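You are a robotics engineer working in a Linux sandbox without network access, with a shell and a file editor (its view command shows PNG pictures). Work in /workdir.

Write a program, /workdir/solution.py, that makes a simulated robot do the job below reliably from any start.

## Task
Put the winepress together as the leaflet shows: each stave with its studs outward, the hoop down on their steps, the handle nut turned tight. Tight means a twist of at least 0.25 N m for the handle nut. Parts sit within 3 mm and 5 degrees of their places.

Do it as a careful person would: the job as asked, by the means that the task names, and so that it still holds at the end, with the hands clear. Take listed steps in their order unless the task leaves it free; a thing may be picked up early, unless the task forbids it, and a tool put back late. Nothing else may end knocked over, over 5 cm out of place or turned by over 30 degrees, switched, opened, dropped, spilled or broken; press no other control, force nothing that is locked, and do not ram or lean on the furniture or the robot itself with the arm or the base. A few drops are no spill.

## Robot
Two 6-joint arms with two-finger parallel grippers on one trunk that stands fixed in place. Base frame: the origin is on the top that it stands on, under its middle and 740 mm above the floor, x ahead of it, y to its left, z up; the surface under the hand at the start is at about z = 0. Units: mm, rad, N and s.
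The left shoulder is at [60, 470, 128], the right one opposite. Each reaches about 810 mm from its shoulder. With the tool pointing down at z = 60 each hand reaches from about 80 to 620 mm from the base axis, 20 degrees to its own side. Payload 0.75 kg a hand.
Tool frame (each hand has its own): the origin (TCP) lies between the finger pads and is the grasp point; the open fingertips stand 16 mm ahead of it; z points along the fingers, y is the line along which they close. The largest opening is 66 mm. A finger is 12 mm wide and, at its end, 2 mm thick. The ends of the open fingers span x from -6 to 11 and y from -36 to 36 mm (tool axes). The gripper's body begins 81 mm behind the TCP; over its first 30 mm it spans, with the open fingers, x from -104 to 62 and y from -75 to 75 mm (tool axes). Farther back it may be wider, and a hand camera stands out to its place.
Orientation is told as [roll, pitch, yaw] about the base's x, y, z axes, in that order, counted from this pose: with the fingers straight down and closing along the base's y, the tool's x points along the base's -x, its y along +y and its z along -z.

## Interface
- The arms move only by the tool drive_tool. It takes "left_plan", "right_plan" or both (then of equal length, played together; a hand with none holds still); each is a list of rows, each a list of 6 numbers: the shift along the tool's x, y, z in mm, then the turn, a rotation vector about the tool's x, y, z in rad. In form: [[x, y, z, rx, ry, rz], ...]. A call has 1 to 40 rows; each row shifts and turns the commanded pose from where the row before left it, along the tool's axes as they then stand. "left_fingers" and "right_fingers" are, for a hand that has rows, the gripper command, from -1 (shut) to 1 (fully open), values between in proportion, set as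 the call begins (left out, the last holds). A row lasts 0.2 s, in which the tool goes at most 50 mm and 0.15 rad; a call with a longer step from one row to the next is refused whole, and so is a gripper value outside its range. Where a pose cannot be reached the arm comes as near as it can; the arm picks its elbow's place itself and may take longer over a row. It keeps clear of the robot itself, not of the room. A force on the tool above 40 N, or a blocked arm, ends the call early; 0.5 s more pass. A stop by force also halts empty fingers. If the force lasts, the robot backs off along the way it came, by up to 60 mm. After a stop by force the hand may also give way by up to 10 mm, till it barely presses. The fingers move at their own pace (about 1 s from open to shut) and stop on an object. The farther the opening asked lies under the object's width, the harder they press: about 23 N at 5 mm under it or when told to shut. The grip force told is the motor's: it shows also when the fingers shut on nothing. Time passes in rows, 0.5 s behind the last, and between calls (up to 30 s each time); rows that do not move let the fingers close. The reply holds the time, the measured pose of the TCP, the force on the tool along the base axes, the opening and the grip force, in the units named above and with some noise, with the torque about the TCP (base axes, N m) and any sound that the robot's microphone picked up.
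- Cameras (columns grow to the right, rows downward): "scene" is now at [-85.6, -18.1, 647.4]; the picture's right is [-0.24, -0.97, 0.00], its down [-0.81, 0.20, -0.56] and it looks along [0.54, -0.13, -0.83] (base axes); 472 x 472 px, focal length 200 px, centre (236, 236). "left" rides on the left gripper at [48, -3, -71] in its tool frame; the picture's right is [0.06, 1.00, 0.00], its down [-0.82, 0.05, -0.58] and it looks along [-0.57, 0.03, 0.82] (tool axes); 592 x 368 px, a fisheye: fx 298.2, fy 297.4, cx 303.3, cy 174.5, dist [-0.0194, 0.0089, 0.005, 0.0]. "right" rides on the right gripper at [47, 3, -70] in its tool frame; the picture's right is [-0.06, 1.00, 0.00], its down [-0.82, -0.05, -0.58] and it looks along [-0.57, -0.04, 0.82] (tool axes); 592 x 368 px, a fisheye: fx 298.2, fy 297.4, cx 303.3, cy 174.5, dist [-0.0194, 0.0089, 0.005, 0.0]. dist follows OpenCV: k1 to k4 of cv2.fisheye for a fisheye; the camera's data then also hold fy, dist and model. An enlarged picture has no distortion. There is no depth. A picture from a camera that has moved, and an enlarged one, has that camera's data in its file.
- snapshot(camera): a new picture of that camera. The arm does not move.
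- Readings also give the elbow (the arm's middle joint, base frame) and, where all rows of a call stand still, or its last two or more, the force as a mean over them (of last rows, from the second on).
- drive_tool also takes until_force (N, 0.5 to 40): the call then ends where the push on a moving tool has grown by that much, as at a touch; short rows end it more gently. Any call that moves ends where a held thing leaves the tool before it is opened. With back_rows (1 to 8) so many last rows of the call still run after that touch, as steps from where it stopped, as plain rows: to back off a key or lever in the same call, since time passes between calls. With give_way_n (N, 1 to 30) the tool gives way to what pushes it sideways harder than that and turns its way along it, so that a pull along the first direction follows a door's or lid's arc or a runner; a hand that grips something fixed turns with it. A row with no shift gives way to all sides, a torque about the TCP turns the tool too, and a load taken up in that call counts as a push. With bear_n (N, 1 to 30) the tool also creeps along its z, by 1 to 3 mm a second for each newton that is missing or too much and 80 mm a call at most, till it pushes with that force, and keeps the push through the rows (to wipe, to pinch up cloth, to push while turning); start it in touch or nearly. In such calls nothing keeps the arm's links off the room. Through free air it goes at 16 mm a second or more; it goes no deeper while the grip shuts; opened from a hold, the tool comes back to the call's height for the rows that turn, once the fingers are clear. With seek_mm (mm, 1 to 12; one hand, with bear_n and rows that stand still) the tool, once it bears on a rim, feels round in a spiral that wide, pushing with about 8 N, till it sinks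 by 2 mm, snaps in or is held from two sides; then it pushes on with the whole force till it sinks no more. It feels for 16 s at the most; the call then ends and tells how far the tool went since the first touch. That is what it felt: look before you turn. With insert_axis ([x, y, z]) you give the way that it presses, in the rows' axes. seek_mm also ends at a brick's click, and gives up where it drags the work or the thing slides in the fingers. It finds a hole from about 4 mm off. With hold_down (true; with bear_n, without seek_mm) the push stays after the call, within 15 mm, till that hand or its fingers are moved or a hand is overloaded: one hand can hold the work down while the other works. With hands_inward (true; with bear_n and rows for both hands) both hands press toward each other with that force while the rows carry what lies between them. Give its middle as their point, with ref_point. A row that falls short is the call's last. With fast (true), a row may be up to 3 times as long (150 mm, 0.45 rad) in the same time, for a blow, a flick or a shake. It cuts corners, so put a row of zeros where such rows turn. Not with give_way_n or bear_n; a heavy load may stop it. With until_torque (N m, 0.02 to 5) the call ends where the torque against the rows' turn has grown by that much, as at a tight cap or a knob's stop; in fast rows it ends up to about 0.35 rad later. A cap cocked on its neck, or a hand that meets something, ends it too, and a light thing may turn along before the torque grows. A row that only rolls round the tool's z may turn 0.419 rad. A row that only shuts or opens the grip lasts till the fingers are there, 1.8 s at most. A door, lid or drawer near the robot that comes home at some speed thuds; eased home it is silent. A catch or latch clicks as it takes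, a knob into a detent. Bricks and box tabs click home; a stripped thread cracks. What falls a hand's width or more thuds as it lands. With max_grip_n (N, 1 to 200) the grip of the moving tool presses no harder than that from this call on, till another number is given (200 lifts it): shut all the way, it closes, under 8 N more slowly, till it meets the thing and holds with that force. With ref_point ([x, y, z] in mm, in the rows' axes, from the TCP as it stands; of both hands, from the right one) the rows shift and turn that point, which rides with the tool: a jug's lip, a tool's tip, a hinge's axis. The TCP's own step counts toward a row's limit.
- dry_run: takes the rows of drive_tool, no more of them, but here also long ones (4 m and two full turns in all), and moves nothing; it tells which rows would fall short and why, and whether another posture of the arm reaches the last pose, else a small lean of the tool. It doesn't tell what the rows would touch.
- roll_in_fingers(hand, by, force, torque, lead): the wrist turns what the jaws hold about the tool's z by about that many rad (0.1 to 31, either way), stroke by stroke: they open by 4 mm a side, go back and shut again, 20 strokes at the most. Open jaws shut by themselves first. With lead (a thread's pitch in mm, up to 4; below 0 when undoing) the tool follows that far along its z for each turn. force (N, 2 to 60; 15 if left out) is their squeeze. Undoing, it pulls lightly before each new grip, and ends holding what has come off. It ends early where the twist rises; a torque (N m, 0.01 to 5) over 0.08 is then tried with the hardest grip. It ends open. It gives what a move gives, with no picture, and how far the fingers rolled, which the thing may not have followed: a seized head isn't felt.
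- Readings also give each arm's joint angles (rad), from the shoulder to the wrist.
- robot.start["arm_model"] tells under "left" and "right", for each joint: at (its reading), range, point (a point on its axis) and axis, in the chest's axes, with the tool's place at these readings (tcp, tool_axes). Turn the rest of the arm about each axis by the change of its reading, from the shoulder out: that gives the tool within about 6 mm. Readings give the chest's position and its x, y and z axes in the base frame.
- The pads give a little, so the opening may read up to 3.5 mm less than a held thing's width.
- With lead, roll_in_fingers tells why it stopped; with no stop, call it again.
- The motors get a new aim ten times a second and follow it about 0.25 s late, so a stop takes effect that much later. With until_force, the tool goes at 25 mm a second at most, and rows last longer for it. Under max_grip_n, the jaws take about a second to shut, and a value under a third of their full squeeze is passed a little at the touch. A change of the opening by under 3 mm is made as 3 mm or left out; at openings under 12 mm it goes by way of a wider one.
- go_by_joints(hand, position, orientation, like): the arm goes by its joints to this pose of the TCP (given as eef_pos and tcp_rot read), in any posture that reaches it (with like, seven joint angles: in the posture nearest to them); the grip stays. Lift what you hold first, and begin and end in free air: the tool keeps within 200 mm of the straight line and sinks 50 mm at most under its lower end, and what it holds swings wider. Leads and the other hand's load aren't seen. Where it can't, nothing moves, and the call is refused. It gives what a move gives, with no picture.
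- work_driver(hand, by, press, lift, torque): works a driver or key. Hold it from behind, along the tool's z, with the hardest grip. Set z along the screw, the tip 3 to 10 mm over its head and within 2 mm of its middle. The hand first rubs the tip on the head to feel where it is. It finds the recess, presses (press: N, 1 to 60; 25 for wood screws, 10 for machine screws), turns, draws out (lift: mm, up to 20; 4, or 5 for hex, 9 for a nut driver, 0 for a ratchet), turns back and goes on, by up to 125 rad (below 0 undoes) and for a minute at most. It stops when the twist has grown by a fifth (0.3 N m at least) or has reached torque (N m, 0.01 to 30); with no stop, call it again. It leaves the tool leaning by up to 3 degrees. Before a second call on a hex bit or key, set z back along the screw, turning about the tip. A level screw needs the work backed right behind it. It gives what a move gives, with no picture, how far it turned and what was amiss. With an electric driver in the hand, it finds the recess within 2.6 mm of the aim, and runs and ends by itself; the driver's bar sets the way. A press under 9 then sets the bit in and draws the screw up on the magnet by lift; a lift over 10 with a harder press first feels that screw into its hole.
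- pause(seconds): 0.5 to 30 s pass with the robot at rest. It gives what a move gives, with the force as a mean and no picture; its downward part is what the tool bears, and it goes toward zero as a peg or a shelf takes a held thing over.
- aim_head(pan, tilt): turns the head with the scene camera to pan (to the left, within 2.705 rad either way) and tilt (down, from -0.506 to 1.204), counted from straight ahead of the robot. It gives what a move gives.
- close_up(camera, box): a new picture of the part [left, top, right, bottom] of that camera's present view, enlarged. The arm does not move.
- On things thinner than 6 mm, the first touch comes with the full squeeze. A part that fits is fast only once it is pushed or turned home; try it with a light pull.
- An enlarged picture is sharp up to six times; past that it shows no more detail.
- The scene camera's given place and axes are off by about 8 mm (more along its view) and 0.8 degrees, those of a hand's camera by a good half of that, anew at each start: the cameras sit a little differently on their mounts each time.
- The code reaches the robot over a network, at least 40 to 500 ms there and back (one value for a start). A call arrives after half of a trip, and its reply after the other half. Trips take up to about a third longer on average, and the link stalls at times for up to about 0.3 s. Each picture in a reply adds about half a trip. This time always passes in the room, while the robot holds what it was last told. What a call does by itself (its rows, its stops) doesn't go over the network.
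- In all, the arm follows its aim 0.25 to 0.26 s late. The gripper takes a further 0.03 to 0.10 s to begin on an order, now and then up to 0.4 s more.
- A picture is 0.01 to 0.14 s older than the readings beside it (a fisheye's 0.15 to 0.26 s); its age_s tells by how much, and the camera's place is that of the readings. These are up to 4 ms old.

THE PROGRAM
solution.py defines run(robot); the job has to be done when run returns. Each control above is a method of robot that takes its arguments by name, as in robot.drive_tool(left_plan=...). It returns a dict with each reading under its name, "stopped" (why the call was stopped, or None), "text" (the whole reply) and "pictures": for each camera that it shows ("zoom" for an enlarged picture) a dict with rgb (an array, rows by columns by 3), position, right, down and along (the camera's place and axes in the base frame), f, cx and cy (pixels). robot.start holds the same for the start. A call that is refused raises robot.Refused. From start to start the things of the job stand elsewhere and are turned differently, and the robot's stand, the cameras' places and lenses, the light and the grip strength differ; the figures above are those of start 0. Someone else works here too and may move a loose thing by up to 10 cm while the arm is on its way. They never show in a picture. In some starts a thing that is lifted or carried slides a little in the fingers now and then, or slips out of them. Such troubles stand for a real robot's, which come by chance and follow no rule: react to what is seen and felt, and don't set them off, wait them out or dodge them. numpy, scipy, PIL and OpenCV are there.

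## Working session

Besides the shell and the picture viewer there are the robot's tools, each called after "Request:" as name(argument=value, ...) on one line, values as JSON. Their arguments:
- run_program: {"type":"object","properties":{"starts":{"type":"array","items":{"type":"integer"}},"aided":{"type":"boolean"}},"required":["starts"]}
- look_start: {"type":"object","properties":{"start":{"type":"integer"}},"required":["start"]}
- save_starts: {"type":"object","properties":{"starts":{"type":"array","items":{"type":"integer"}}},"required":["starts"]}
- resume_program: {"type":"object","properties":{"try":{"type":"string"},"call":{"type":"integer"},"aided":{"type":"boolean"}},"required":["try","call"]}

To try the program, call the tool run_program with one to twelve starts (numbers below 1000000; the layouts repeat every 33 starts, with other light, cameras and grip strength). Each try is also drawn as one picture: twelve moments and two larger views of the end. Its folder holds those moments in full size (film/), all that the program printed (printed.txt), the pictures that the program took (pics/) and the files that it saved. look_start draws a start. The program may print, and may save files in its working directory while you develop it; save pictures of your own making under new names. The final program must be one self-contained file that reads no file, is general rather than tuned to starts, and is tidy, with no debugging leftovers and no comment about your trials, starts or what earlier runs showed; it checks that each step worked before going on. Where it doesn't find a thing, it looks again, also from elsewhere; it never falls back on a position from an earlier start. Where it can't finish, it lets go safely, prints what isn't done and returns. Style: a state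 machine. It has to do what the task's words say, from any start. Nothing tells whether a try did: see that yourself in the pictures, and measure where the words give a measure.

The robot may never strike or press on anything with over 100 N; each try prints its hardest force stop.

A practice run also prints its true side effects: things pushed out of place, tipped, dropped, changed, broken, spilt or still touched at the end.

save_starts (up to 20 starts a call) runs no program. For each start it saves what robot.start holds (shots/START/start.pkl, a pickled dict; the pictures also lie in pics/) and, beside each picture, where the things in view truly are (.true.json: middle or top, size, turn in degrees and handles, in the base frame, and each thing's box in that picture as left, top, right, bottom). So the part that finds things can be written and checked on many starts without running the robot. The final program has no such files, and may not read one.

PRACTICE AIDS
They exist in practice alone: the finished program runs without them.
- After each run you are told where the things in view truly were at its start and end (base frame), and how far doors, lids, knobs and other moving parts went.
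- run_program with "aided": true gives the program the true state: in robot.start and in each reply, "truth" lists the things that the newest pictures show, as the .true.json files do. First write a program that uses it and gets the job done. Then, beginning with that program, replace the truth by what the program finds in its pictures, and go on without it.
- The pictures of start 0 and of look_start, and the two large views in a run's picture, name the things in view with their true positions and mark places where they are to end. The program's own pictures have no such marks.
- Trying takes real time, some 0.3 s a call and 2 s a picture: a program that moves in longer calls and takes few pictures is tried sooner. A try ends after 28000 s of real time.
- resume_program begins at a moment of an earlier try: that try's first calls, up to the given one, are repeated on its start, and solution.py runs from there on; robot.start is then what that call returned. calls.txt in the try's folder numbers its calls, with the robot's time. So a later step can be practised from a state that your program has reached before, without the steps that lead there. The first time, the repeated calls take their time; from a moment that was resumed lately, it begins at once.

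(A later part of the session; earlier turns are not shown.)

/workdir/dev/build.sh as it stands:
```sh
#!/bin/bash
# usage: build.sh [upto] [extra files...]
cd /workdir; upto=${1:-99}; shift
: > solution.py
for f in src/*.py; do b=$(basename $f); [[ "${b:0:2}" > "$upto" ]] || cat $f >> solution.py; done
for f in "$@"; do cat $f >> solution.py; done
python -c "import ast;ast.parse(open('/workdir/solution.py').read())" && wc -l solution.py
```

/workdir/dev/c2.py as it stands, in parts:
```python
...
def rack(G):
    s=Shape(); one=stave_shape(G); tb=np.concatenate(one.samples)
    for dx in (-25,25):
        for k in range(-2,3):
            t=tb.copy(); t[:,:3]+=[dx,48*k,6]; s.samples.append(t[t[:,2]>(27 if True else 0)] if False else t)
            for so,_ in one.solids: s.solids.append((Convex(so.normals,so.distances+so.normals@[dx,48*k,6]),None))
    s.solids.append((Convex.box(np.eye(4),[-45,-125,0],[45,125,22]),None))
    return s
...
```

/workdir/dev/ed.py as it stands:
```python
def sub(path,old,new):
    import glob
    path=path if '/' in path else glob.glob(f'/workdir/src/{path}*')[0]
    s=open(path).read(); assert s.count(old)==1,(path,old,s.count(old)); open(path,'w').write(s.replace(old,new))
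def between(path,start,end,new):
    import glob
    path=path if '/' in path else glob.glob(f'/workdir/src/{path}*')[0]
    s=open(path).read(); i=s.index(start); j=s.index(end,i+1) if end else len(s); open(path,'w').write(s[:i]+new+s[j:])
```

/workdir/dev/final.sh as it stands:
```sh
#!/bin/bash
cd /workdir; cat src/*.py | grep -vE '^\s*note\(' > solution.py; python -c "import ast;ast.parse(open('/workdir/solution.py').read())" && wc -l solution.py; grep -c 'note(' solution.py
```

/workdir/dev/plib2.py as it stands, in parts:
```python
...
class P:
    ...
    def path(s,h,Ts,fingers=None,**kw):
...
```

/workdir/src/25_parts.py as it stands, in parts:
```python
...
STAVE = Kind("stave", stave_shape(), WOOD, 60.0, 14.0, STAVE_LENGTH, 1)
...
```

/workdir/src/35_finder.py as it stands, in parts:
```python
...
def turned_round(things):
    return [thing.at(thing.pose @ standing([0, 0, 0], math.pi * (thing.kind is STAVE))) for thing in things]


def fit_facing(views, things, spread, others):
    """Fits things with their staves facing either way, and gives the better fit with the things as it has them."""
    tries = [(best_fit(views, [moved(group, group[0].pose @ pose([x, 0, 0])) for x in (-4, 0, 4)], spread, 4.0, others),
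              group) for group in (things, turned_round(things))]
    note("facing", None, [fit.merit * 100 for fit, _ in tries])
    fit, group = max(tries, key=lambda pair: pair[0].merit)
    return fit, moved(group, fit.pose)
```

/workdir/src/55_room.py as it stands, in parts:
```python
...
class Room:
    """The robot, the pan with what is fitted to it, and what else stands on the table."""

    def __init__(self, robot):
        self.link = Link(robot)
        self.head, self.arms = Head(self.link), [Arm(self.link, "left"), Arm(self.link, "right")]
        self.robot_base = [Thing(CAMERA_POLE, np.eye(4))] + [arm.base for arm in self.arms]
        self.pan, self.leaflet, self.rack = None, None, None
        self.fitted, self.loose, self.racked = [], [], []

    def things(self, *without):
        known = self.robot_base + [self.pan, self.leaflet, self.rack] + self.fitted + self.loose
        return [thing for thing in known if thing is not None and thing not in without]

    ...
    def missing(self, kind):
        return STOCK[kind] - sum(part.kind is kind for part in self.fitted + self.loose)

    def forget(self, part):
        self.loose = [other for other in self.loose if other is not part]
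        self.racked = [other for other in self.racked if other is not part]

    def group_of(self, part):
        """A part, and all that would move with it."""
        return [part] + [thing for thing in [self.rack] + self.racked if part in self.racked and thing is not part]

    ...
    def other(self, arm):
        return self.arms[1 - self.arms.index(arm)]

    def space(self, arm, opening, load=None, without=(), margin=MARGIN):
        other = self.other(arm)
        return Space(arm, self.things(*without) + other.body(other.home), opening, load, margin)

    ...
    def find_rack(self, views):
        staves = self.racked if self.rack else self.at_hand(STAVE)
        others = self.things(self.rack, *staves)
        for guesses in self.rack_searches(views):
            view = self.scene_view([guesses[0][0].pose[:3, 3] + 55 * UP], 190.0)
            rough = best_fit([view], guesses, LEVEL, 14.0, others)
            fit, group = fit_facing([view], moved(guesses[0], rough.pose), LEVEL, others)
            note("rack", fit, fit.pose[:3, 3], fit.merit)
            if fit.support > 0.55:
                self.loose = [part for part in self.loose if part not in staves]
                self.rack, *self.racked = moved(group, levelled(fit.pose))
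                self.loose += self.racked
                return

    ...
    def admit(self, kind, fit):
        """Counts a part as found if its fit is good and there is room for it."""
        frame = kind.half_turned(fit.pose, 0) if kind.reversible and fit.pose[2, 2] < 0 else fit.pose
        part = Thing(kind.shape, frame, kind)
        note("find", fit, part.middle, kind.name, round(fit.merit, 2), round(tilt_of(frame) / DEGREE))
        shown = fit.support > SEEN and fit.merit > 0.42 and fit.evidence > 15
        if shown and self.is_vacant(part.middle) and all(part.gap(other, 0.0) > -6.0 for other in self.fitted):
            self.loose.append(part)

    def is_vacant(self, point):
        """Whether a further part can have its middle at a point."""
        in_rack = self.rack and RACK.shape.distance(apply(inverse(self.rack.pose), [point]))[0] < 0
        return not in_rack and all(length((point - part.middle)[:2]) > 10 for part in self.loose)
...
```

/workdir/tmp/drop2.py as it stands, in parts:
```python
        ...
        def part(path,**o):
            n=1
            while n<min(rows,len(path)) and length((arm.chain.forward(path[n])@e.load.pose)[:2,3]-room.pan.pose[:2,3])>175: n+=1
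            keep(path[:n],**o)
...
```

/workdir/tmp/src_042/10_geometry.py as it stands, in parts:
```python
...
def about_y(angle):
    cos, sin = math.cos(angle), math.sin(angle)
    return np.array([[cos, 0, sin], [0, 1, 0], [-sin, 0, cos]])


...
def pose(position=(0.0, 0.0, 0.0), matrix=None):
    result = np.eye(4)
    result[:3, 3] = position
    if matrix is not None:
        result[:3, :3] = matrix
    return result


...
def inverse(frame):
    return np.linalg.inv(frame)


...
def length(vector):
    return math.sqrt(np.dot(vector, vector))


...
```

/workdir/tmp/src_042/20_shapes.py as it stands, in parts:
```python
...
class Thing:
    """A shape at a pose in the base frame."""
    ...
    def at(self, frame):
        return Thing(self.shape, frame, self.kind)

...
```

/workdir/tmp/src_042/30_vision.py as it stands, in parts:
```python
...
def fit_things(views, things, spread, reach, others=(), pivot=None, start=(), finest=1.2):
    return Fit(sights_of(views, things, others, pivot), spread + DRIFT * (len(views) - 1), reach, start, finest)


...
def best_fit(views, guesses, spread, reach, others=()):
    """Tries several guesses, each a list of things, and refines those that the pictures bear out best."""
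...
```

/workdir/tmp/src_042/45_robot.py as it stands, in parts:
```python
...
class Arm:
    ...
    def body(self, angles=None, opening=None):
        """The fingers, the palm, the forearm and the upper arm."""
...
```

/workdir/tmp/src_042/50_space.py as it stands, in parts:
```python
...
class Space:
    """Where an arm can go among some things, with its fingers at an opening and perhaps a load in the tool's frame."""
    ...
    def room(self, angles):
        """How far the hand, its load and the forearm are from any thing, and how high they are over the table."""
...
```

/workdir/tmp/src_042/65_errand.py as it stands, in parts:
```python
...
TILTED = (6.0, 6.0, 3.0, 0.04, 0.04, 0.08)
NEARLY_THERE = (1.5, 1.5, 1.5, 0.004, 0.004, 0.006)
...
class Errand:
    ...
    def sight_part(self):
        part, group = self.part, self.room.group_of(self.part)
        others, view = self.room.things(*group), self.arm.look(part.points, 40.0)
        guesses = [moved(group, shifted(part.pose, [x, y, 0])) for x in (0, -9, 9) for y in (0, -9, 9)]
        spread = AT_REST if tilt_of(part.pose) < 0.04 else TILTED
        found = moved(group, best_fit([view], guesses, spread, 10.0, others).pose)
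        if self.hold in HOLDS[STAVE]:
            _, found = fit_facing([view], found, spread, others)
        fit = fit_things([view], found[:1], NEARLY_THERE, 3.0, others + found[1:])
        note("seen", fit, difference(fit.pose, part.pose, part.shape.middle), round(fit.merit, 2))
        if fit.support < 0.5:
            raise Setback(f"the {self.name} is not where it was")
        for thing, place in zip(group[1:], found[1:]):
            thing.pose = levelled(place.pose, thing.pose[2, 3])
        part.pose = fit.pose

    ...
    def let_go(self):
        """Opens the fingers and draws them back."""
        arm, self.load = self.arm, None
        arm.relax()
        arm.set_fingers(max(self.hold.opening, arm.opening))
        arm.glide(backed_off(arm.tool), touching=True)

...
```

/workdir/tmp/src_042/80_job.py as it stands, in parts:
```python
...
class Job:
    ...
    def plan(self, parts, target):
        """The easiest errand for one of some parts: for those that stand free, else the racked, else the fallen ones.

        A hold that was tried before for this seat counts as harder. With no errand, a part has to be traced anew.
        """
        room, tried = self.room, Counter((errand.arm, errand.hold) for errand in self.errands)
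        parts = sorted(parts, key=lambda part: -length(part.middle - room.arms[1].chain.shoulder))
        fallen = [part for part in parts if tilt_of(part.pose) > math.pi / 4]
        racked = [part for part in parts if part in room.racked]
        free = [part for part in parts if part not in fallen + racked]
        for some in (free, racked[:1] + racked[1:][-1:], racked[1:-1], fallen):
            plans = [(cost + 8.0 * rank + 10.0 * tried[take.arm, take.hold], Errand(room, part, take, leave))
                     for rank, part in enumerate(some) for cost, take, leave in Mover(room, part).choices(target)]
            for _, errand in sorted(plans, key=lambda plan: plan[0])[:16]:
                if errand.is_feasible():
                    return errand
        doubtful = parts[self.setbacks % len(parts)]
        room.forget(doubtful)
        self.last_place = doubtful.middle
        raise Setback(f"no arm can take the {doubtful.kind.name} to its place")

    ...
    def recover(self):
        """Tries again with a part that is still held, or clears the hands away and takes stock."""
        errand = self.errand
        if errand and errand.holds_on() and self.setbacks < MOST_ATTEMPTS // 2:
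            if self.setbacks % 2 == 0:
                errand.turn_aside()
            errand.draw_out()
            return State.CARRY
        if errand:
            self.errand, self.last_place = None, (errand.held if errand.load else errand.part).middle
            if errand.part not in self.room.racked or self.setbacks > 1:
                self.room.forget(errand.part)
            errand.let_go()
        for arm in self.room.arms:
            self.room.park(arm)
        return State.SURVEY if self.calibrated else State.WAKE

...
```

```bash
cd /workdir; cat src/25_parts*; cat dev/off.py; cat dev/res.sh; ls runs | tail -8; ls runs/045* | head -30
```

```text
# ---------------------------------------------------------------- the winepress, the room and the gripper (mm)

FLOOR, SOCKET_TOP, SOCKET_RING, SPINDLE_TOP = 62.0, 82.0, 63.1, 200.0
STAVE_STEP, STAVE_LENGTH = 90.0, 112.0
THREAD_START, PITCH = 10.3, 1.75
SOCKETS = [standing(SOCKET_RING * heading(angle * DEGREE) + FLOOR * UP, angle * DEGREE) for angle in range(18, 360, 36)]
SLOTS = [standing([x, y, 6.0]) for x in (25.0, -25.0) for y in (-96.0, -48.0, 0.0, 48.0, 96.0)]
FINGERTIP = np.array([3.7, 0.0, 15.4])
WIDEST = 66.0


def pan_shape():
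    """The origin is on the table under the spindle, and x points along the spout."""
    shape = Shape()
    shape.circle(97.8, 76.3, 1, 1, RED, 100, gap=0.26)
    shape.circle(93.7, 76.3, 1, -1, RED, 100, LIT, gap=0.26)
    shape.circle(97.8, 62.4, -1, 1, RED, 80, gap=0.26)
    shape.barrel(5.9, SOCKET_TOP, 125.0, ANY, 10)
    shape.circle(4.0, SPINDLE_TOP, 1, 1, ANY, 12)
    shape.solids = [(Cylinder(97.8, 62.4, 76.3), shaft(93.7)), (Cylinder(97.8, FLOOR - 1, FLOOR), None),
                    (Cylinder(6.0, FLOOR, SPINDLE_TOP), None)]
    shape.bulk = [shape.solids[0], shape.solids[2], (Cylinder(98.0, 0.0, FLOOR), None),
                  (Cylinder(73.0, FLOOR, SOCKET_TOP), shaft(54.0)), (box([90, -19, 60], [124, 19, 77]), None)]
    depth = SOCKET_TOP - FLOOR
    for socket in SOCKETS:
        for thick, wide, outward in ((8.73, 16.55, 1), (6.35, 14.32, -1)):
            rim = apply(socket, [[x * thick, y * wide, depth] for x, y in ((1, -1), (1, 1), (-1, 1), (-1, -1))])
            for start, end in zip(rim, np.roll(rim, -1, 0)):
                shape.line(start, end, UP, outward * np.cross(end - start, UP), RED, 5.0, LIT)
        shape.solids.append((box([-8.73, -16.55, 0], [8.73, 16.55, depth], socket),
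                             box([-6.35, -14.32, -500], [6.35, 14.32, 500], socket)))
    for side in (-1, 1):
        shape.line([100, side * 17.6, 71], [122, side * 17.6, 71], UP, [0, side, 0], RED, 3.0)
    for angle in (60, 180, 300):
        foot = 91.5 * heading(angle * DEGREE)[:2]
        shape.circle(13.0, 3.0, 1, 1, BLACK, 16, centre=foot)
        shape.bulk.append((Cylinder(13.0, 0.0, 60.0, foot), None))
    return shape.finished()


def stave_shape():
    """The origin is in the middle of the foot, and x points to the side with the studs and the step."""
    profile = [(-6, 0), (6, 0), (6, STAVE_STEP), (1, STAVE_STEP), (1, 102), (-3, STAVE_LENGTH), (-6, STAVE_LENGTH)]
    neck = [[x, y, z] for x, z in profile[3:] + [(-6, STAVE_STEP)] for y in (-14, 14)]
    shape = Shape([box([-6, -14, 0], [6, 14, STAVE_STEP]), Convex(neck)])
    shape.prism(profile, 14.0, WOOD, 3.0)
    return shape.finished()


def wheel_shape(colour, thickness, hub, height):
    shape = Shape()
    shape.tube(6.5, 51.0, 0.0, thickness, colour, 80)
    shape.tube(6.5, hub, thickness, height, colour, 36, foot=False)
    shape.circle(6.5, height, 1, -1, colour, 20)
    return shape.finished()


def ring_shape(colour, bore, radius, height, band=()):
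    shape = Shape()
    count = int(30 + radius)
    shape.tube(bore, radius, 0.0, height, colour, count)
    shape.circle(bore, height, 1, -1, colour, int(15 + bore))
    shape.circle(bore, 0.0, -1, -1, colour, int(15 + bore))
    for level in band:
        shape.circle(radius, level, -1, 1, ANY, count)
    return shape.finished()


def nut_shape():
    """The handle lies along x."""
    shape = Shape([Cylinder(11.0, 0.0, 22.0)])
    bar = [corners_of(-half, half) + 30 * UP for half in np.array([41.4, 6.6, 7.8]) - 3.5 * (1 - np.eye(3))]
    shape.block(Convex(np.concatenate(bar)), RED, 3.0)
    shape.circle(15.8, 0.0, -1, 1, RED, 60, RIDGE)
    shape.circle(13.0, 22.0, 1, 1, RED, 40, RIDGE)
    shape.bulk = [shape.solids[1], (Cylinder(16.0, 0.0, 10.0), shaft(6.5)), (Cylinder(13.0, 10.0, 22.0), shaft(6.5))]
    return shape.finished()


def screwed(frame, turn):
    """The nut's pose after a clockwise turn on its thread."""
    return frame @ standing([0, 0, -PITCH * turn / (2 * math.pi)], -turn)


def rack_shape():
    shape = Shape(step=12.0)
    shape.block(box([-44, -125, 0], [44, 125, 22]), ANY, 5.0, PLAIN)
    return shape.finished()


def leaflet_shape():
    """The origin is on the table under the middle of the lower edge; the board leans back along x."""
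    shape = Shape(step=25.0)
    shape.block(box([0, -209, 2], [3, 209, 298], pose(12.5 * UP, about_y(30 * DEGREE))), WHITE, 6.0)
    profile = ((-3, 0), (-3, 13), (147, 275), (160, 275), (230, 0))
    shape.bulk = [(Convex([[x, y, z] for x, z in profile for y in (-212, 212)]), None)]
    return shape.finished()


def pole_shape():
    """The scene camera's pole, of which only the foot can hide anything."""
    shape = Shape([Cylinder(40.0, 0.0, 30.0)], 25.0)
    shape.bulk = [(solid, None) for solid in (Cylinder(58.0, 0.0, 60.0, (5, 0)), Cylinder(45.0, 60.0, 300.0, (-25, 0)),
                                              Cylinder(45.0, 300.0, 720.0, (-165, 0)))]
    return shape.finished()


def finger_corner(side, opening, near, outer, back):
    """A point on one of a finger's four long edges, some way back from its tip."""
    return np.array([8.7 + 0.205 * back if near else -1.3 - 0.352 * back,
                     side * (opening / 2 + 0.097 * back + outer * (1.72 + 0.327 * back)), FINGERTIP[2] - back])


@lru_cache(maxsize=None)
def fingers_shape(opening):
    shape = Shape(step=6.0)
    for side in (-1, 1):
        corners = [finger_corner(side, opening, *which) for which in itertools.product((0, 1), (0, 1), (0, 62))]
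        root = corners_of([-22, side * (opening / 2 + 5), -76], [21, side * (opening / 2 + 36), -50])
        shape.solids.append((Convex(np.r_[corners, root]), None))
        inner, outer, far, near = [0, -side, 0.097], [0, side, 0.424], [-1, 0, 0.352], [1, 0, 0.205]
        for start, end, first, second, step in (((0, 0, 0), (0, 0, 50), inner, far, 2.5),
                                                ((1, 1, 0), (1, 1, 35), outer, near, 2.0),
                                                ((0, 0, 0), (1, 0, 0), inner, UP, 1.0)):
            ends = [finger_corner(side, opening, *which) for which in (start, end)]
            shape.line(*ends, first, second, BLACK, step)
    return shape.finished()


class Kind:
    """A sort of part, with the colour, height and radius of the face by which it is spotted from above."""

    def __init__(self, name, shape, colour, level, radius, height, turns_alike=0, reversible=False):
        self.name, self.shape, self.colour, self.level, self.radius = name, shape, colour, level, radius
        self.height, self.turns_alike, self.reversible = height, turns_alike, reversible

    @property
    def round(self):
        return self.turns_alike == 0

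    def half_turned(self, frame, axis):
        """A pose of the part after half a turn about one of its own axes."""
        return nudged(frame, np.r_[0.0, 0.0, 0.0, math.pi * frame[:3, axis]], apply(frame, self.height / 2 * UP))


PAN = Kind("pan", pan_shape(), RED, 73.0, 94.0, SPINDLE_TOP, 1)
DISC = Kind("drain disc", wheel_shape(STEEL, 3.0, 14.0, 22.0), STEEL, 4.0, 50.0, 22.0)
PLATE = Kind("pressing plate", wheel_shape(BROWN, 16.0, 22.0, 30.0), BROWN, 14.0, 51.0, 30.0)
SPACER = Kind("spacer block", ring_shape(WOOD, 6.5, 25.0, 30.0, (11.0, 19.0)), WOOD, 27.0, 26.0, 30.0, reversible=True)
STAVE = Kind("stave", stave_shape(), WOOD, 60.0, 14.0, STAVE_LENGTH, 1)
HOOP = Kind("hoop", ring_shape(ANY, 66.4, 71.0, 18.0), BLACK, 9.0, 69.0, 18.0, reversible=True)
WASHER = Kind("thrust washer", ring_shape(GOLD, 6.6, 19.0, 10.0), GOLD, 7.0, 19.0, 10.0, reversible=True)
NUT = Kind("handle nut", nut_shape(), RED, 27.0, 20.0, 38.0, 2)
RACK = Kind("rack", rack_shape(), WOOD, 70.0, 90.0, 22.0, 1)
LEAFLET = Kind("leaflet", leaflet_shape(), WHITE, 0.0, 209.0, 260.0, 1)
PALM = Shape([box([-30, -76, -112], [34, 76, -75]), box([30, -20, -105], [63, 20, -66]),
              box([-105, -26, -155], [-25, 26, -81]), box([-32, -38, -200], [36, 38, -100])], 12.0).finished()
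ARM_BASE = Shape([Cylinder(122.0, 0.0, 24.0), Cylinder(76.0, 24.0, 85.0), Cylinder(62.0, 85.0, 165.0),
                  box([-230, -55, 0], [0, 55, 80])], 25.0).finished()
CAMERA_POLE = pole_shape()
ARM_LINK = Shape([box([-36, -36, -30], [36, 36, 335])], 30.0).finished()


import sys,time; sys.path.insert(0,'/workdir/dev')
from core import pic,save,plot
import glob,os
for _f in sorted(glob.glob('/workdir/src/*.py'))+['/workdir/dev/dbg.py']: exec(compile(open(_f).read(),_f,'exec'))
FITS=[]
def note(tag,fit,d=None,*more):
    if fit is not None: FITS.append(fit)
    print(CALLS[0],tag,'' if fit is None else f'{fit.support:.2f}/{fit.samples}','' if d is None else np.array(d)*([1,1,1,57.3,57.3,57.3] if len(d)==6 else 1),*more)
@lru_cache(3)
def replies(run):
    R={}
    if os.path.exists(f'{run}/replies.pkl'):
        with open(f'{run}/replies.pkl','rb') as f:
            while True:
                try: c,n,k,r=pickle.load(f); R[c]=(n,k,r)
                except EOFError: break
    return R
def picname(run,call):
    C=[c for c,v in replies(run).items() if v[0]=='close_up']; F=sorted(glob.glob(run+'/pics/*zoom.png'),key=lambda f:int(os.path.basename(f).split('_')[0]))
    return F[C.index(call)-len(C)]
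class Replay:
    class Refused(Exception): pass
    def __init__(s,run): s.run=run; s.R=replies(run)
    def __getattr__(s,n):
        def g(**k):
            CALLS[0]+=1; m,_,r=s.R[CALLS[0]]; assert m==n,(CALLS[0],m,n)
            if n=='close_up': r['pictures']['zoom']['rgb']=pic(picname(s.run,CALLS[0]))['rgb']
            return r
        return g
def ck(run,call,state='*'):
    run=glob.glob(f'/workdir/runs/{run}*')[0]; CALLS[0]=call
    return restore(Replay(run),sorted(glob.glob(f'{run}/ck/{call:04d}_{state}.pkl'),key=os.path.getmtime)[-1])
def hand_view(run,call,arm,opening):
    p=pic(picname(glob.glob(f'/workdir/runs/{run}*')[0],call)); tool=arm.chain.forward(arm.chain.solve(camera_pose(p)@inverse(arm.read_mount))+arm.offsets)
    return View(p,tool@arm.mount,arm.camera.table,[Thing(fingers_shape(opening),tool)]),tool
def show(fits,cols=3,scale=.66): save([drawfit(f.sights[0].view,[f],scale) for f in fits],'/workdir/tmp/m.png',cols)
#!/bin/bash
# usage: res.sh run call state [extra files]  -> builds a dev program that resumes at that checkpoint
cd /workdir; f=$(ls runs/$1*/ck/$(printf %04d $2)_$3.pkl) || exit 1; echo /workdir/$f > tmp/resume; shift 3; dev/build.sh 99 dev/dbg.py "$@"
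043_start167
044_start167
045_start72
045_start73
045_start88
045_start89
045_start90
045_start91
runs/045_start72:
calls.txt
ck
film
film.png
log.txt
n0014_rack.jpg
n0015_leaflet++.jpg
n0015_leaflet+.jpg
n0015_leaflet.jpg
n0018_find.jpg
n0019_find.jpg
n0020_find.jpg
n0021_find.jpg
n0022_find.jpg
n0023_find.jpg
n0024_find.jpg
n0025_find.jpg
n0031_mount+.jpg
n0031_mount.jpg
n0034_pan.jpg
n0037_pan.jpg
n0040_pan.jpg
n0043_pan.jpg
n0046_pan.jpg
n0053_mount+.jpg
n0053_mount.jpg
n0056_pan.jpg
n0059_pan.jpg
n0062_pan.jpg
```

```bash
cd /workdir; cat > tmp/e1.py <<'EOF'
import sys; sys.path.insert(0,'/workdir/dev')
from ed import *
sub('55', """            if fit.support > 0.55:
                self.loose = [part for part in self.loose if part not in staves]""",
"""            if fit.support > 0.55 and fit.evidence > 25:
                self.loose = [part for part in self.loose if part not in staves]""")
sub('55', '''    """The robot, the pan with what is fitted to it, and what else stands on the table."""
''', '''    """The robot, the pan with what is fitted to it, and what else stands on the table.

    Doubted are the poses, in the rack's frame, of staves that were lost sight of there and are still kept clear of.
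    """
''')
sub('55', "self.fitted, self.loose, self.racked = [], [], []", "self.fitted, self.loose, self.racked, self.doubted = [], [], [], []")
sub('55', '''    def group_of(self, part):''', '''    def doubt(self, part):
        """Forgets a part so that it is looked for anew."""
        if part in self.racked:
            self.doubted.append(inverse(self.rack.pose) @ part.pose)
        self.forget(part)

    def group_of(self, part):''')
sub('55', '''        other = self.other(arm)
        return Space(arm, self.things(*without) + other.body(other.home), opening, load, margin)''',
'''        other, doubted = self.other(arm), [Thing(STAVE.shape, self.rack.pose @ frame) for frame in self.doubted]
        return Space(arm, self.things(*without) + doubted + other.body(other.home), opening, load, margin)''')
sub('55', '''            self.loose.append(part)

    def is_vacant''', '''            self.loose.append(part)
            self.doubted = [frame for frame in self.doubted if self.missing(STAVE)
                            and length((self.rack.pose @ frame - part.pose)[:3, 3]) > 20]

    def is_vacant''')
sub('80', "        room.forget(doubtful)\n", "        room.doubt(doubtful)\n")
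sub('80', "                self.room.forget(errand.part)\n            errand.let_go()", "                self.room.doubt(errand.part)\n            errand.let_go()")
sub('65', '''        fit = fit_things([view], found[:1], NEARLY_THERE, 3.0, others + found[1:])
''', '''        fit = fit_things([view], found[:1], NEARLY_THERE, 3.0, others + found[1:])
        if fit.support < 0.5 and part in self.room.racked:
            fit, found = best_fit([view], tipped_in_slot(part), TILTED, 6.0, self.room.things(part)), group
''')
sub('35', '''def fit_facing(views''', '''def tipped_in_slot(stave):
    """Guesses at a stave that leans in its slot, to either side and facing either way."""
    return [[thing.at(thing.pose @ pose(matrix=about_y(lean)))] for thing in [stave] + turned_round([stave])
            for lean in (-0.1, 0.1)]


def fit_facing(views''')
EOF
python tmp/e1.py; dev/final.sh; python dev/lint.py 120; cat dev/dbg.py | head -80; for s in 72 73 88 89 90 91; do echo == $s; grep -nE "DROP|SETBACK|^[a-z]+: |Not done" runs/045_start$s/log.txt | head -40; done
```

```text
2490 solution.py
0
unused top ['run']
unused attrs []
undefined []


import pickle,time,os,glob,traceback,io
from PIL import Image
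np.set_printoptions(precision=1,suppress=True,linewidth=170)
CALLS=[0]; LOG=[]
_fit_init=Fit.__init__
def _fit_keep(self,sights,*a,**k): _fit_init(self,sights,*a,**k); self.sights=sights
Fit.__init__=_fit_keep
def drawfit(view,fits,scale=1.0):
    im=cv2.resize(np.clip(view.rgb,0,255).astype(np.uint8),None,fx=scale,fy=scale,interpolation=cv2.INTER_CUBIC)
    for f in fits:
      for s in f.sights:
        if s.view is not view or not len(s.points): continue
        u=(view.pixels_of(apply(s.placing(f.x),s.points))+0.5)*scale-0.5
        for p,h in zip(u,s.hits): cv2.circle(im,(int(round(p[0]*8)),int(round(p[1]*8))),8,(0,255,0) if h>0.4 else (0,120,255),-1,cv2.LINE_AA,3)
    return im
def log(*a):
    with open('log.txt','a') as f: print(CALLS[0],*a,file=f)
def note(tag,fit,d=None,*more):
    if not LOG: return
    if fit is not None:
        for k,v in enumerate({id(s.view):s.view for s in fit.sights}.values()):
            n=f'n{CALLS[0]:04d}_{tag}'
            while os.path.exists(n+'.jpg'): n+='+'
            Image.fromarray(drawfit(v,[fit])).save(n+'.jpg',quality=90)
    log(' ',tag,'' if fit is None else f'{fit.support:.2f}/{fit.samples}','' if d is None else np.array(d)*([1,1,1,57.3,57.3,57.3] if len(d)==6 else 1),*more)
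def describe(job):
    e=job.errand; h=e.hold.pose
    return f"{e.name} {e.arm.name} {e.part.pose[:3,3].round()} cost {e.take.cost:.0f}/{e.leave.cost:.0f} slide {e.leave.slide:.0f} lean {np.degrees(np.arctan2(-h[0,2],-h[2,2])):.0f} "+("" if e.leave.place.depth else f"-> {e.leave.frame[:3,3]}")
class Counting:
    def __init__(s,robot): s.r=robot; s.start=robot.start; s.Refused=robot.Refused
    def __getattr__(s,n):
        f=getattr(s.r,n)
        def g(**k):
            r=f(**k)
            CALLS[0]+=1
            with open('replies.pkl','ab') as o: pickle.dump((CALLS[0],n,k,{**r,'pictures':{c:{a:b for a,b in p.items() if a!='rgb'} for c,p in r.get('pictures',{}).items() if c=='zoom'}}),o)
            if r.get('stopped') or 'out of reach' in r.get('text','') or 'fall short' in r.get('text','') or 'sound' in r.get('text','').lower() or 'heard' in r.get('text','').lower(): log('  TEXT',n,r.get('stopped'),' | '.join(l for l in r['text'].split('\n') if not l.startswith(('left_','right_','chest','head pan','clock')))[:400])
            return r
        return g
def registry(robot):
    R={id(robot):'ROBOT',id(robot.Refused):'robot.Refused'}
    for n,v in list(globals().items()):
        if isinstance(v,(Kind,Shape)) or isinstance(v,type) and v.__module__==Kind.__module__: R[id(v)]=n
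        if isinstance(v,Kind): R[id(v.shape)]=n+'.shape'
    N={id(v):n for n,v in globals().items() if isinstance(v,Kind)}
    for n,H in (('HOLDS',HOLDS),('RIGHTING_HOLDS',RIGHTING_HOLDS)):
        for k,hs in H.items():
            for i,h in enumerate(hs): R[id(h)]=f'{n}[{N[id(k)]}][{i}]'
    for m in State: R[id(m)]='State.'+m.name
    return R
def dump(job,name):
    R=registry(job.room.link.robot)
    class P(pickle.Pickler):
        def persistent_id(s,o):
            if isinstance(o,np.ndarray) and o.size>100000: return f'np.zeros({o.shape},np.uint8)'
            return R.get(id(o))
    with open(name,'wb') as f: P(f).dump(job)
def restore(robot,name):
    class U(pickle.Unpickler):
        def persistent_load(s,p): return robot if p=='ROBOT' else eval(p,globals(),{'robot':robot})
    return U(open(name,'rb')).load()
def begin(robot):
    robot=Counting(robot); LOG.append(1); os.makedirs('ck',exist_ok=True)
    if robot.start['clock']>0:
        name=open('/workdir/tmp/resume').read().strip(); CALLS[0]=int(os.path.basename(name)[:4]); job=restore(robot,name)
        job.__dict__.setdefault('last_place',None); PATCH(job); return job
    return Job(robot)
PATCH=lambda job: None
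UNTIL=lambda job: False
def drive_job(job):
    while job.state is not State.DONE and not UNTIL(job):
        dump(job,f'ck/{CALLS[0]:04d}_{job.state.name}.pkl'); t=time.process_time(); st=job.state; n=job.setbacks
        job.step(); log(st.name,f"{job.room.link.readings['clock']:.0f}s cpu {time.process_time()-t:.1f}",'SETBACK' if job.setbacks>n else '')
    dump(job,f'ck/{CALLS[0]:04d}_{job.state.name}.pkl'); print('seats left',len(job.seats),'calls',CALLS[0])
def run(robot):
    drive_job(begin(robot))
== 72
112:205 DROP stave [428.5 275.3 182.1] from [419.8 277.8   6. ]
114:207 CARRY 337s cpu 0.3 SETBACK
187:323 APPROACH 551s cpu 1.6 SETBACK
203:345 APPROACH 600s cpu 1.2 SETBACK
224:387 DROP stave [276.1  77.   99. ] from [377.  229.8   8.1]
226:389 CARRY 685s cpu 0.2 SETBACK
278:480 APPROACH 847s cpu 0.7 SETBACK
290:501 APPROACH 876s cpu 0.8 SETBACK
347:596 DROP stave [421.4 135.7  47.6] from [419.5 134.    6. ]
348:598 CARRY 1034s cpu 0.4 SETBACK
423:726 DROP stave [319.9  83.1  80.3] from [369.6 135.1   6. ]
424:728 CARRY 1263s cpu 0.2 SETBACK
514:878 DROP stave [191.4  90.  312.8] from [319.2  88.4  12.5]
516:880 CARRY 1580s cpu 3.2 SETBACK
565:963 CHOOSE 1738s cpu 7.5 SETBACK
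578:989 CHOOSE 1790s cpu 7.0 SETBACK
591:1012 CHOOSE 1837s cpu 7.2 SETBACK
604:1035 CHOOSE 1882s cpu 8.3 SETBACK
== 73
43:97 APPROACH 208s cpu 0.4 SETBACK
142:253 DROP stave [291.1 400.3 178.9] from [292.7 401.    6. ]
144:255 CARRY 562s cpu 0.3 SETBACK
203:351 DROP stave [301.6 353.4  63.8] from [298.3 352.1   6. ]
204:353 CARRY 772s cpu 0.3 SETBACK
260:449 APPROACH 985s cpu 0.9 SETBACK
272:468 APPROACH 1023s cpu 0.8 SETBACK
312:539 DROP stave [302.6 302.4 122. ] from [303.4 305.6   6. ]
314:541 CARRY 1183s cpu 0.5 SETBACK
378:645 DROP stave [244.  194.3 213.6] from [260.3 252.5   6. ]
380:647 CARRY 1407s cpu 0.3 SETBACK
439:743 DROP stave [277.3 316.3  82.1] from [306.  295.5  35.6]
440:745 CARRY 1622s cpu 0.2 SETBACK
495:839 DROP stave [386.7 305.6  64. ] from [230.7 227.7   6.9]
496:841 CARRY 1832s cpu 0.4 SETBACK
549:934 DROP hoop [ 395.7 -196.6  187.6] from [ 401.2 -225.6    0. ]
551:936 CARRY 2042s cpu 0.3 SETBACK
582:1002 DROP thrust washer [154.1 101.1  72.1] from [152.7 100.9   0. ]
583:1004 CARRY 2184s cpu 0.3 SETBACK
618:1070 DROP handle nut [ 71.3 194.5  72.6] from [ 51.  257.4   0. ]
619:1072 CARRY 2337s cpu 0.2 SETBACK
== 88
118:207 DROP stave [233.2 434.2 227.9] from [417.4 318.8   6. ]
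120:209 CARRY 354s cpu 0.4 SETBACK
183:315 DROP stave [371.7 270.2 143.8] from [367.  274.5   6. ]
185:317 CARRY 537s cpu 0.2 SETBACK
265:452 DROP stave [410.7 172.8 106.9] from [406.2 176.5   6. ]
266:454 CARRY 773s cpu 0.2 SETBACK
374:614 DROP stave [285.8 213.4 109.1] from [376.9 321.3  42. ]
375:616 CARRY 1066s cpu 0.1 SETBACK
447:750 CHOOSE 1304s cpu 0.5 SETBACK
477:783 CHOOSE 1365s cpu 0.3 SETBACK
503:811 CHOOSE 1412s cpu 14.0 SETBACK
551:881 DROP stave [352.5 131.1  50.2] from [351.  129.8   7.9]
552:883 CARRY 1560s cpu 0.5 SETBACK
608:980 DROP stave [307.  145.1 110.1] from [390.4 185.7  27.8]
610:982 CARRY 1777s cpu 0.5 SETBACK
688:1127 DROP hoop [ 426.6 -350.9  111.2] from [ 410.4 -441.8    0. ]
689:1129 CARRY 2043s cpu 0.2 SETBACK
720:1195 GRASP 2149s cpu 0.1 SETBACK
736:1237 DROP thrust washer [148.9  95.7  65.1] from [126.4 148.9   0.5]
737:1239 CARRY 2227s cpu 0.2 SETBACK
772:1305 DROP handle nut [289.9 146.1 102.3] from [276.4 249.2   0. ]
774:1307 CARRY 2345s cpu 0.1 SETBACK
== 89
115:210 DROP stave [377.2 380.4 147.2] from [364.7 382.2   6. ]
117:212 CARRY 319s cpu 0.5 SETBACK
177:308 DROP stave [212.5 219.1 217.8] from [316.2 333.6   6. ]
179:310 CARRY 479s cpu 0.2 SETBACK
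242:417 DROP stave [365.4 239.2  85.3] from [365.9 238.4   6. ]
243:419 CARRY 644s cpu 0.3 SETBACK
310:535 DROP stave [328.3 169.1 135.3] from [366.9 190.6   6. ]
312:537 CARRY 814s cpu 0.3 SETBACK
393:675 DROP stave [154.2 259.9  86. ] from [151.1 260.9   7.2]
394:677 CARRY 1056s cpu 0.7 SETBACK
447:773 DROP stave [314.2 139.1  50.1] from [309.6 140.7   8.5]
448:775 CARRY 1256s cpu 2.9 SETBACK
526:925 DROP hoop [323.5 -65.5 173.2] from [ 323.2 -167.6    0. ]
528:927 CARRY 1563s cpu 0.5 SETBACK
563:1006 DROP thrust washer [110.5 235.1  43.6] from [110.6 233.    0. ]
564:1008 CARRY 1701s cpu 0.3 SETBACK
598:1075 DROP handle nut [202.6 222.9 121.8] from [225.7 274.    0. ]
600:1077 CARRY 1811s cpu 0.2 SETBACK
== 90
126:219 DROP stave [403.2 283.5 183.9] from [449.8 401.8   6. ]
128:221 CARRY 346s cpu 0.4 SETBACK
204:328 DROP stave [393.5 356.1  65.8] from [401.4 352.7   6. ]
205:330 CARRY 518s cpu 0.3 SETBACK
230:369 APPROACH 593s cpu 1.5 SETBACK
266:415 APPROACH 666s cpu 0.7 SETBACK
367:558 DROP stave [390.2 184.1 168.6] from [452.7 209.3   6. ]
369:560 CARRY 903s cpu 0.4 SETBACK
449:673 DROP stave [369.2 197.6  84.1] from [401.7 209.4   6. ]
451:675 CARRY 1079s cpu 0.5 SETBACK
486:717 APPROACH 1161s cpu 0.0 SETBACK
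570:840 CHOOSE 1368s cpu 5.1 SETBACK
599:875 CHOOSE 1426s cpu 8.9 SETBACK
628:907 CHOOSE 1489s cpu 9.8 SETBACK
657:939 CHOOSE 1548s cpu 7.0 SETBACK
== 91
36:92 APPROACH 171s cpu 0.4 SETBACK
175:321 DROP stave [359.8 514.9 179.3] from [312.7 565.3   6. ]
177:323 CARRY 599s cpu 0.2 SETBACK
236:422 DROP stave [309.1 393.2 213.1] from [283.  502.2   6. ]
238:424 CARRY 778s cpu 0.3 SETBACK
297:525 DROP stave [341.6 345.  208.8] from [364.8 431.9   6. ]
299:527 CARRY 963s cpu 0.3 SETBACK
319:565 APPROACH 1028s cpu 0.9 SETBACK
339:606 GRASP 1099s cpu 0.0 SETBACK
421:741 APPROACH 1364s cpu 0.2 SETBACK
441:787 DROP stave [375.5 337.5 198.1] from [385.  378.5   8. ]
442:789 CARRY 1451s cpu 0.5 SETBACK
460:830 GRASP 1533s cpu 0.0 SETBACK
523:933 CHOOSE 1693s cpu 17.2 SETBACK
555:977 CHOOSE 1765s cpu 16.2 SETBACK
605:1046 CHOOSE 1875s cpu 16.0 SETBACK
637:1090 CHOOSE 1947s cpu 13.0 SETBACK
652:1115 CHOOSE 2010s cpu 13.4 SETBACK
669:1141 CHOOSE 2066s cpu 13.7 SETBACK
```

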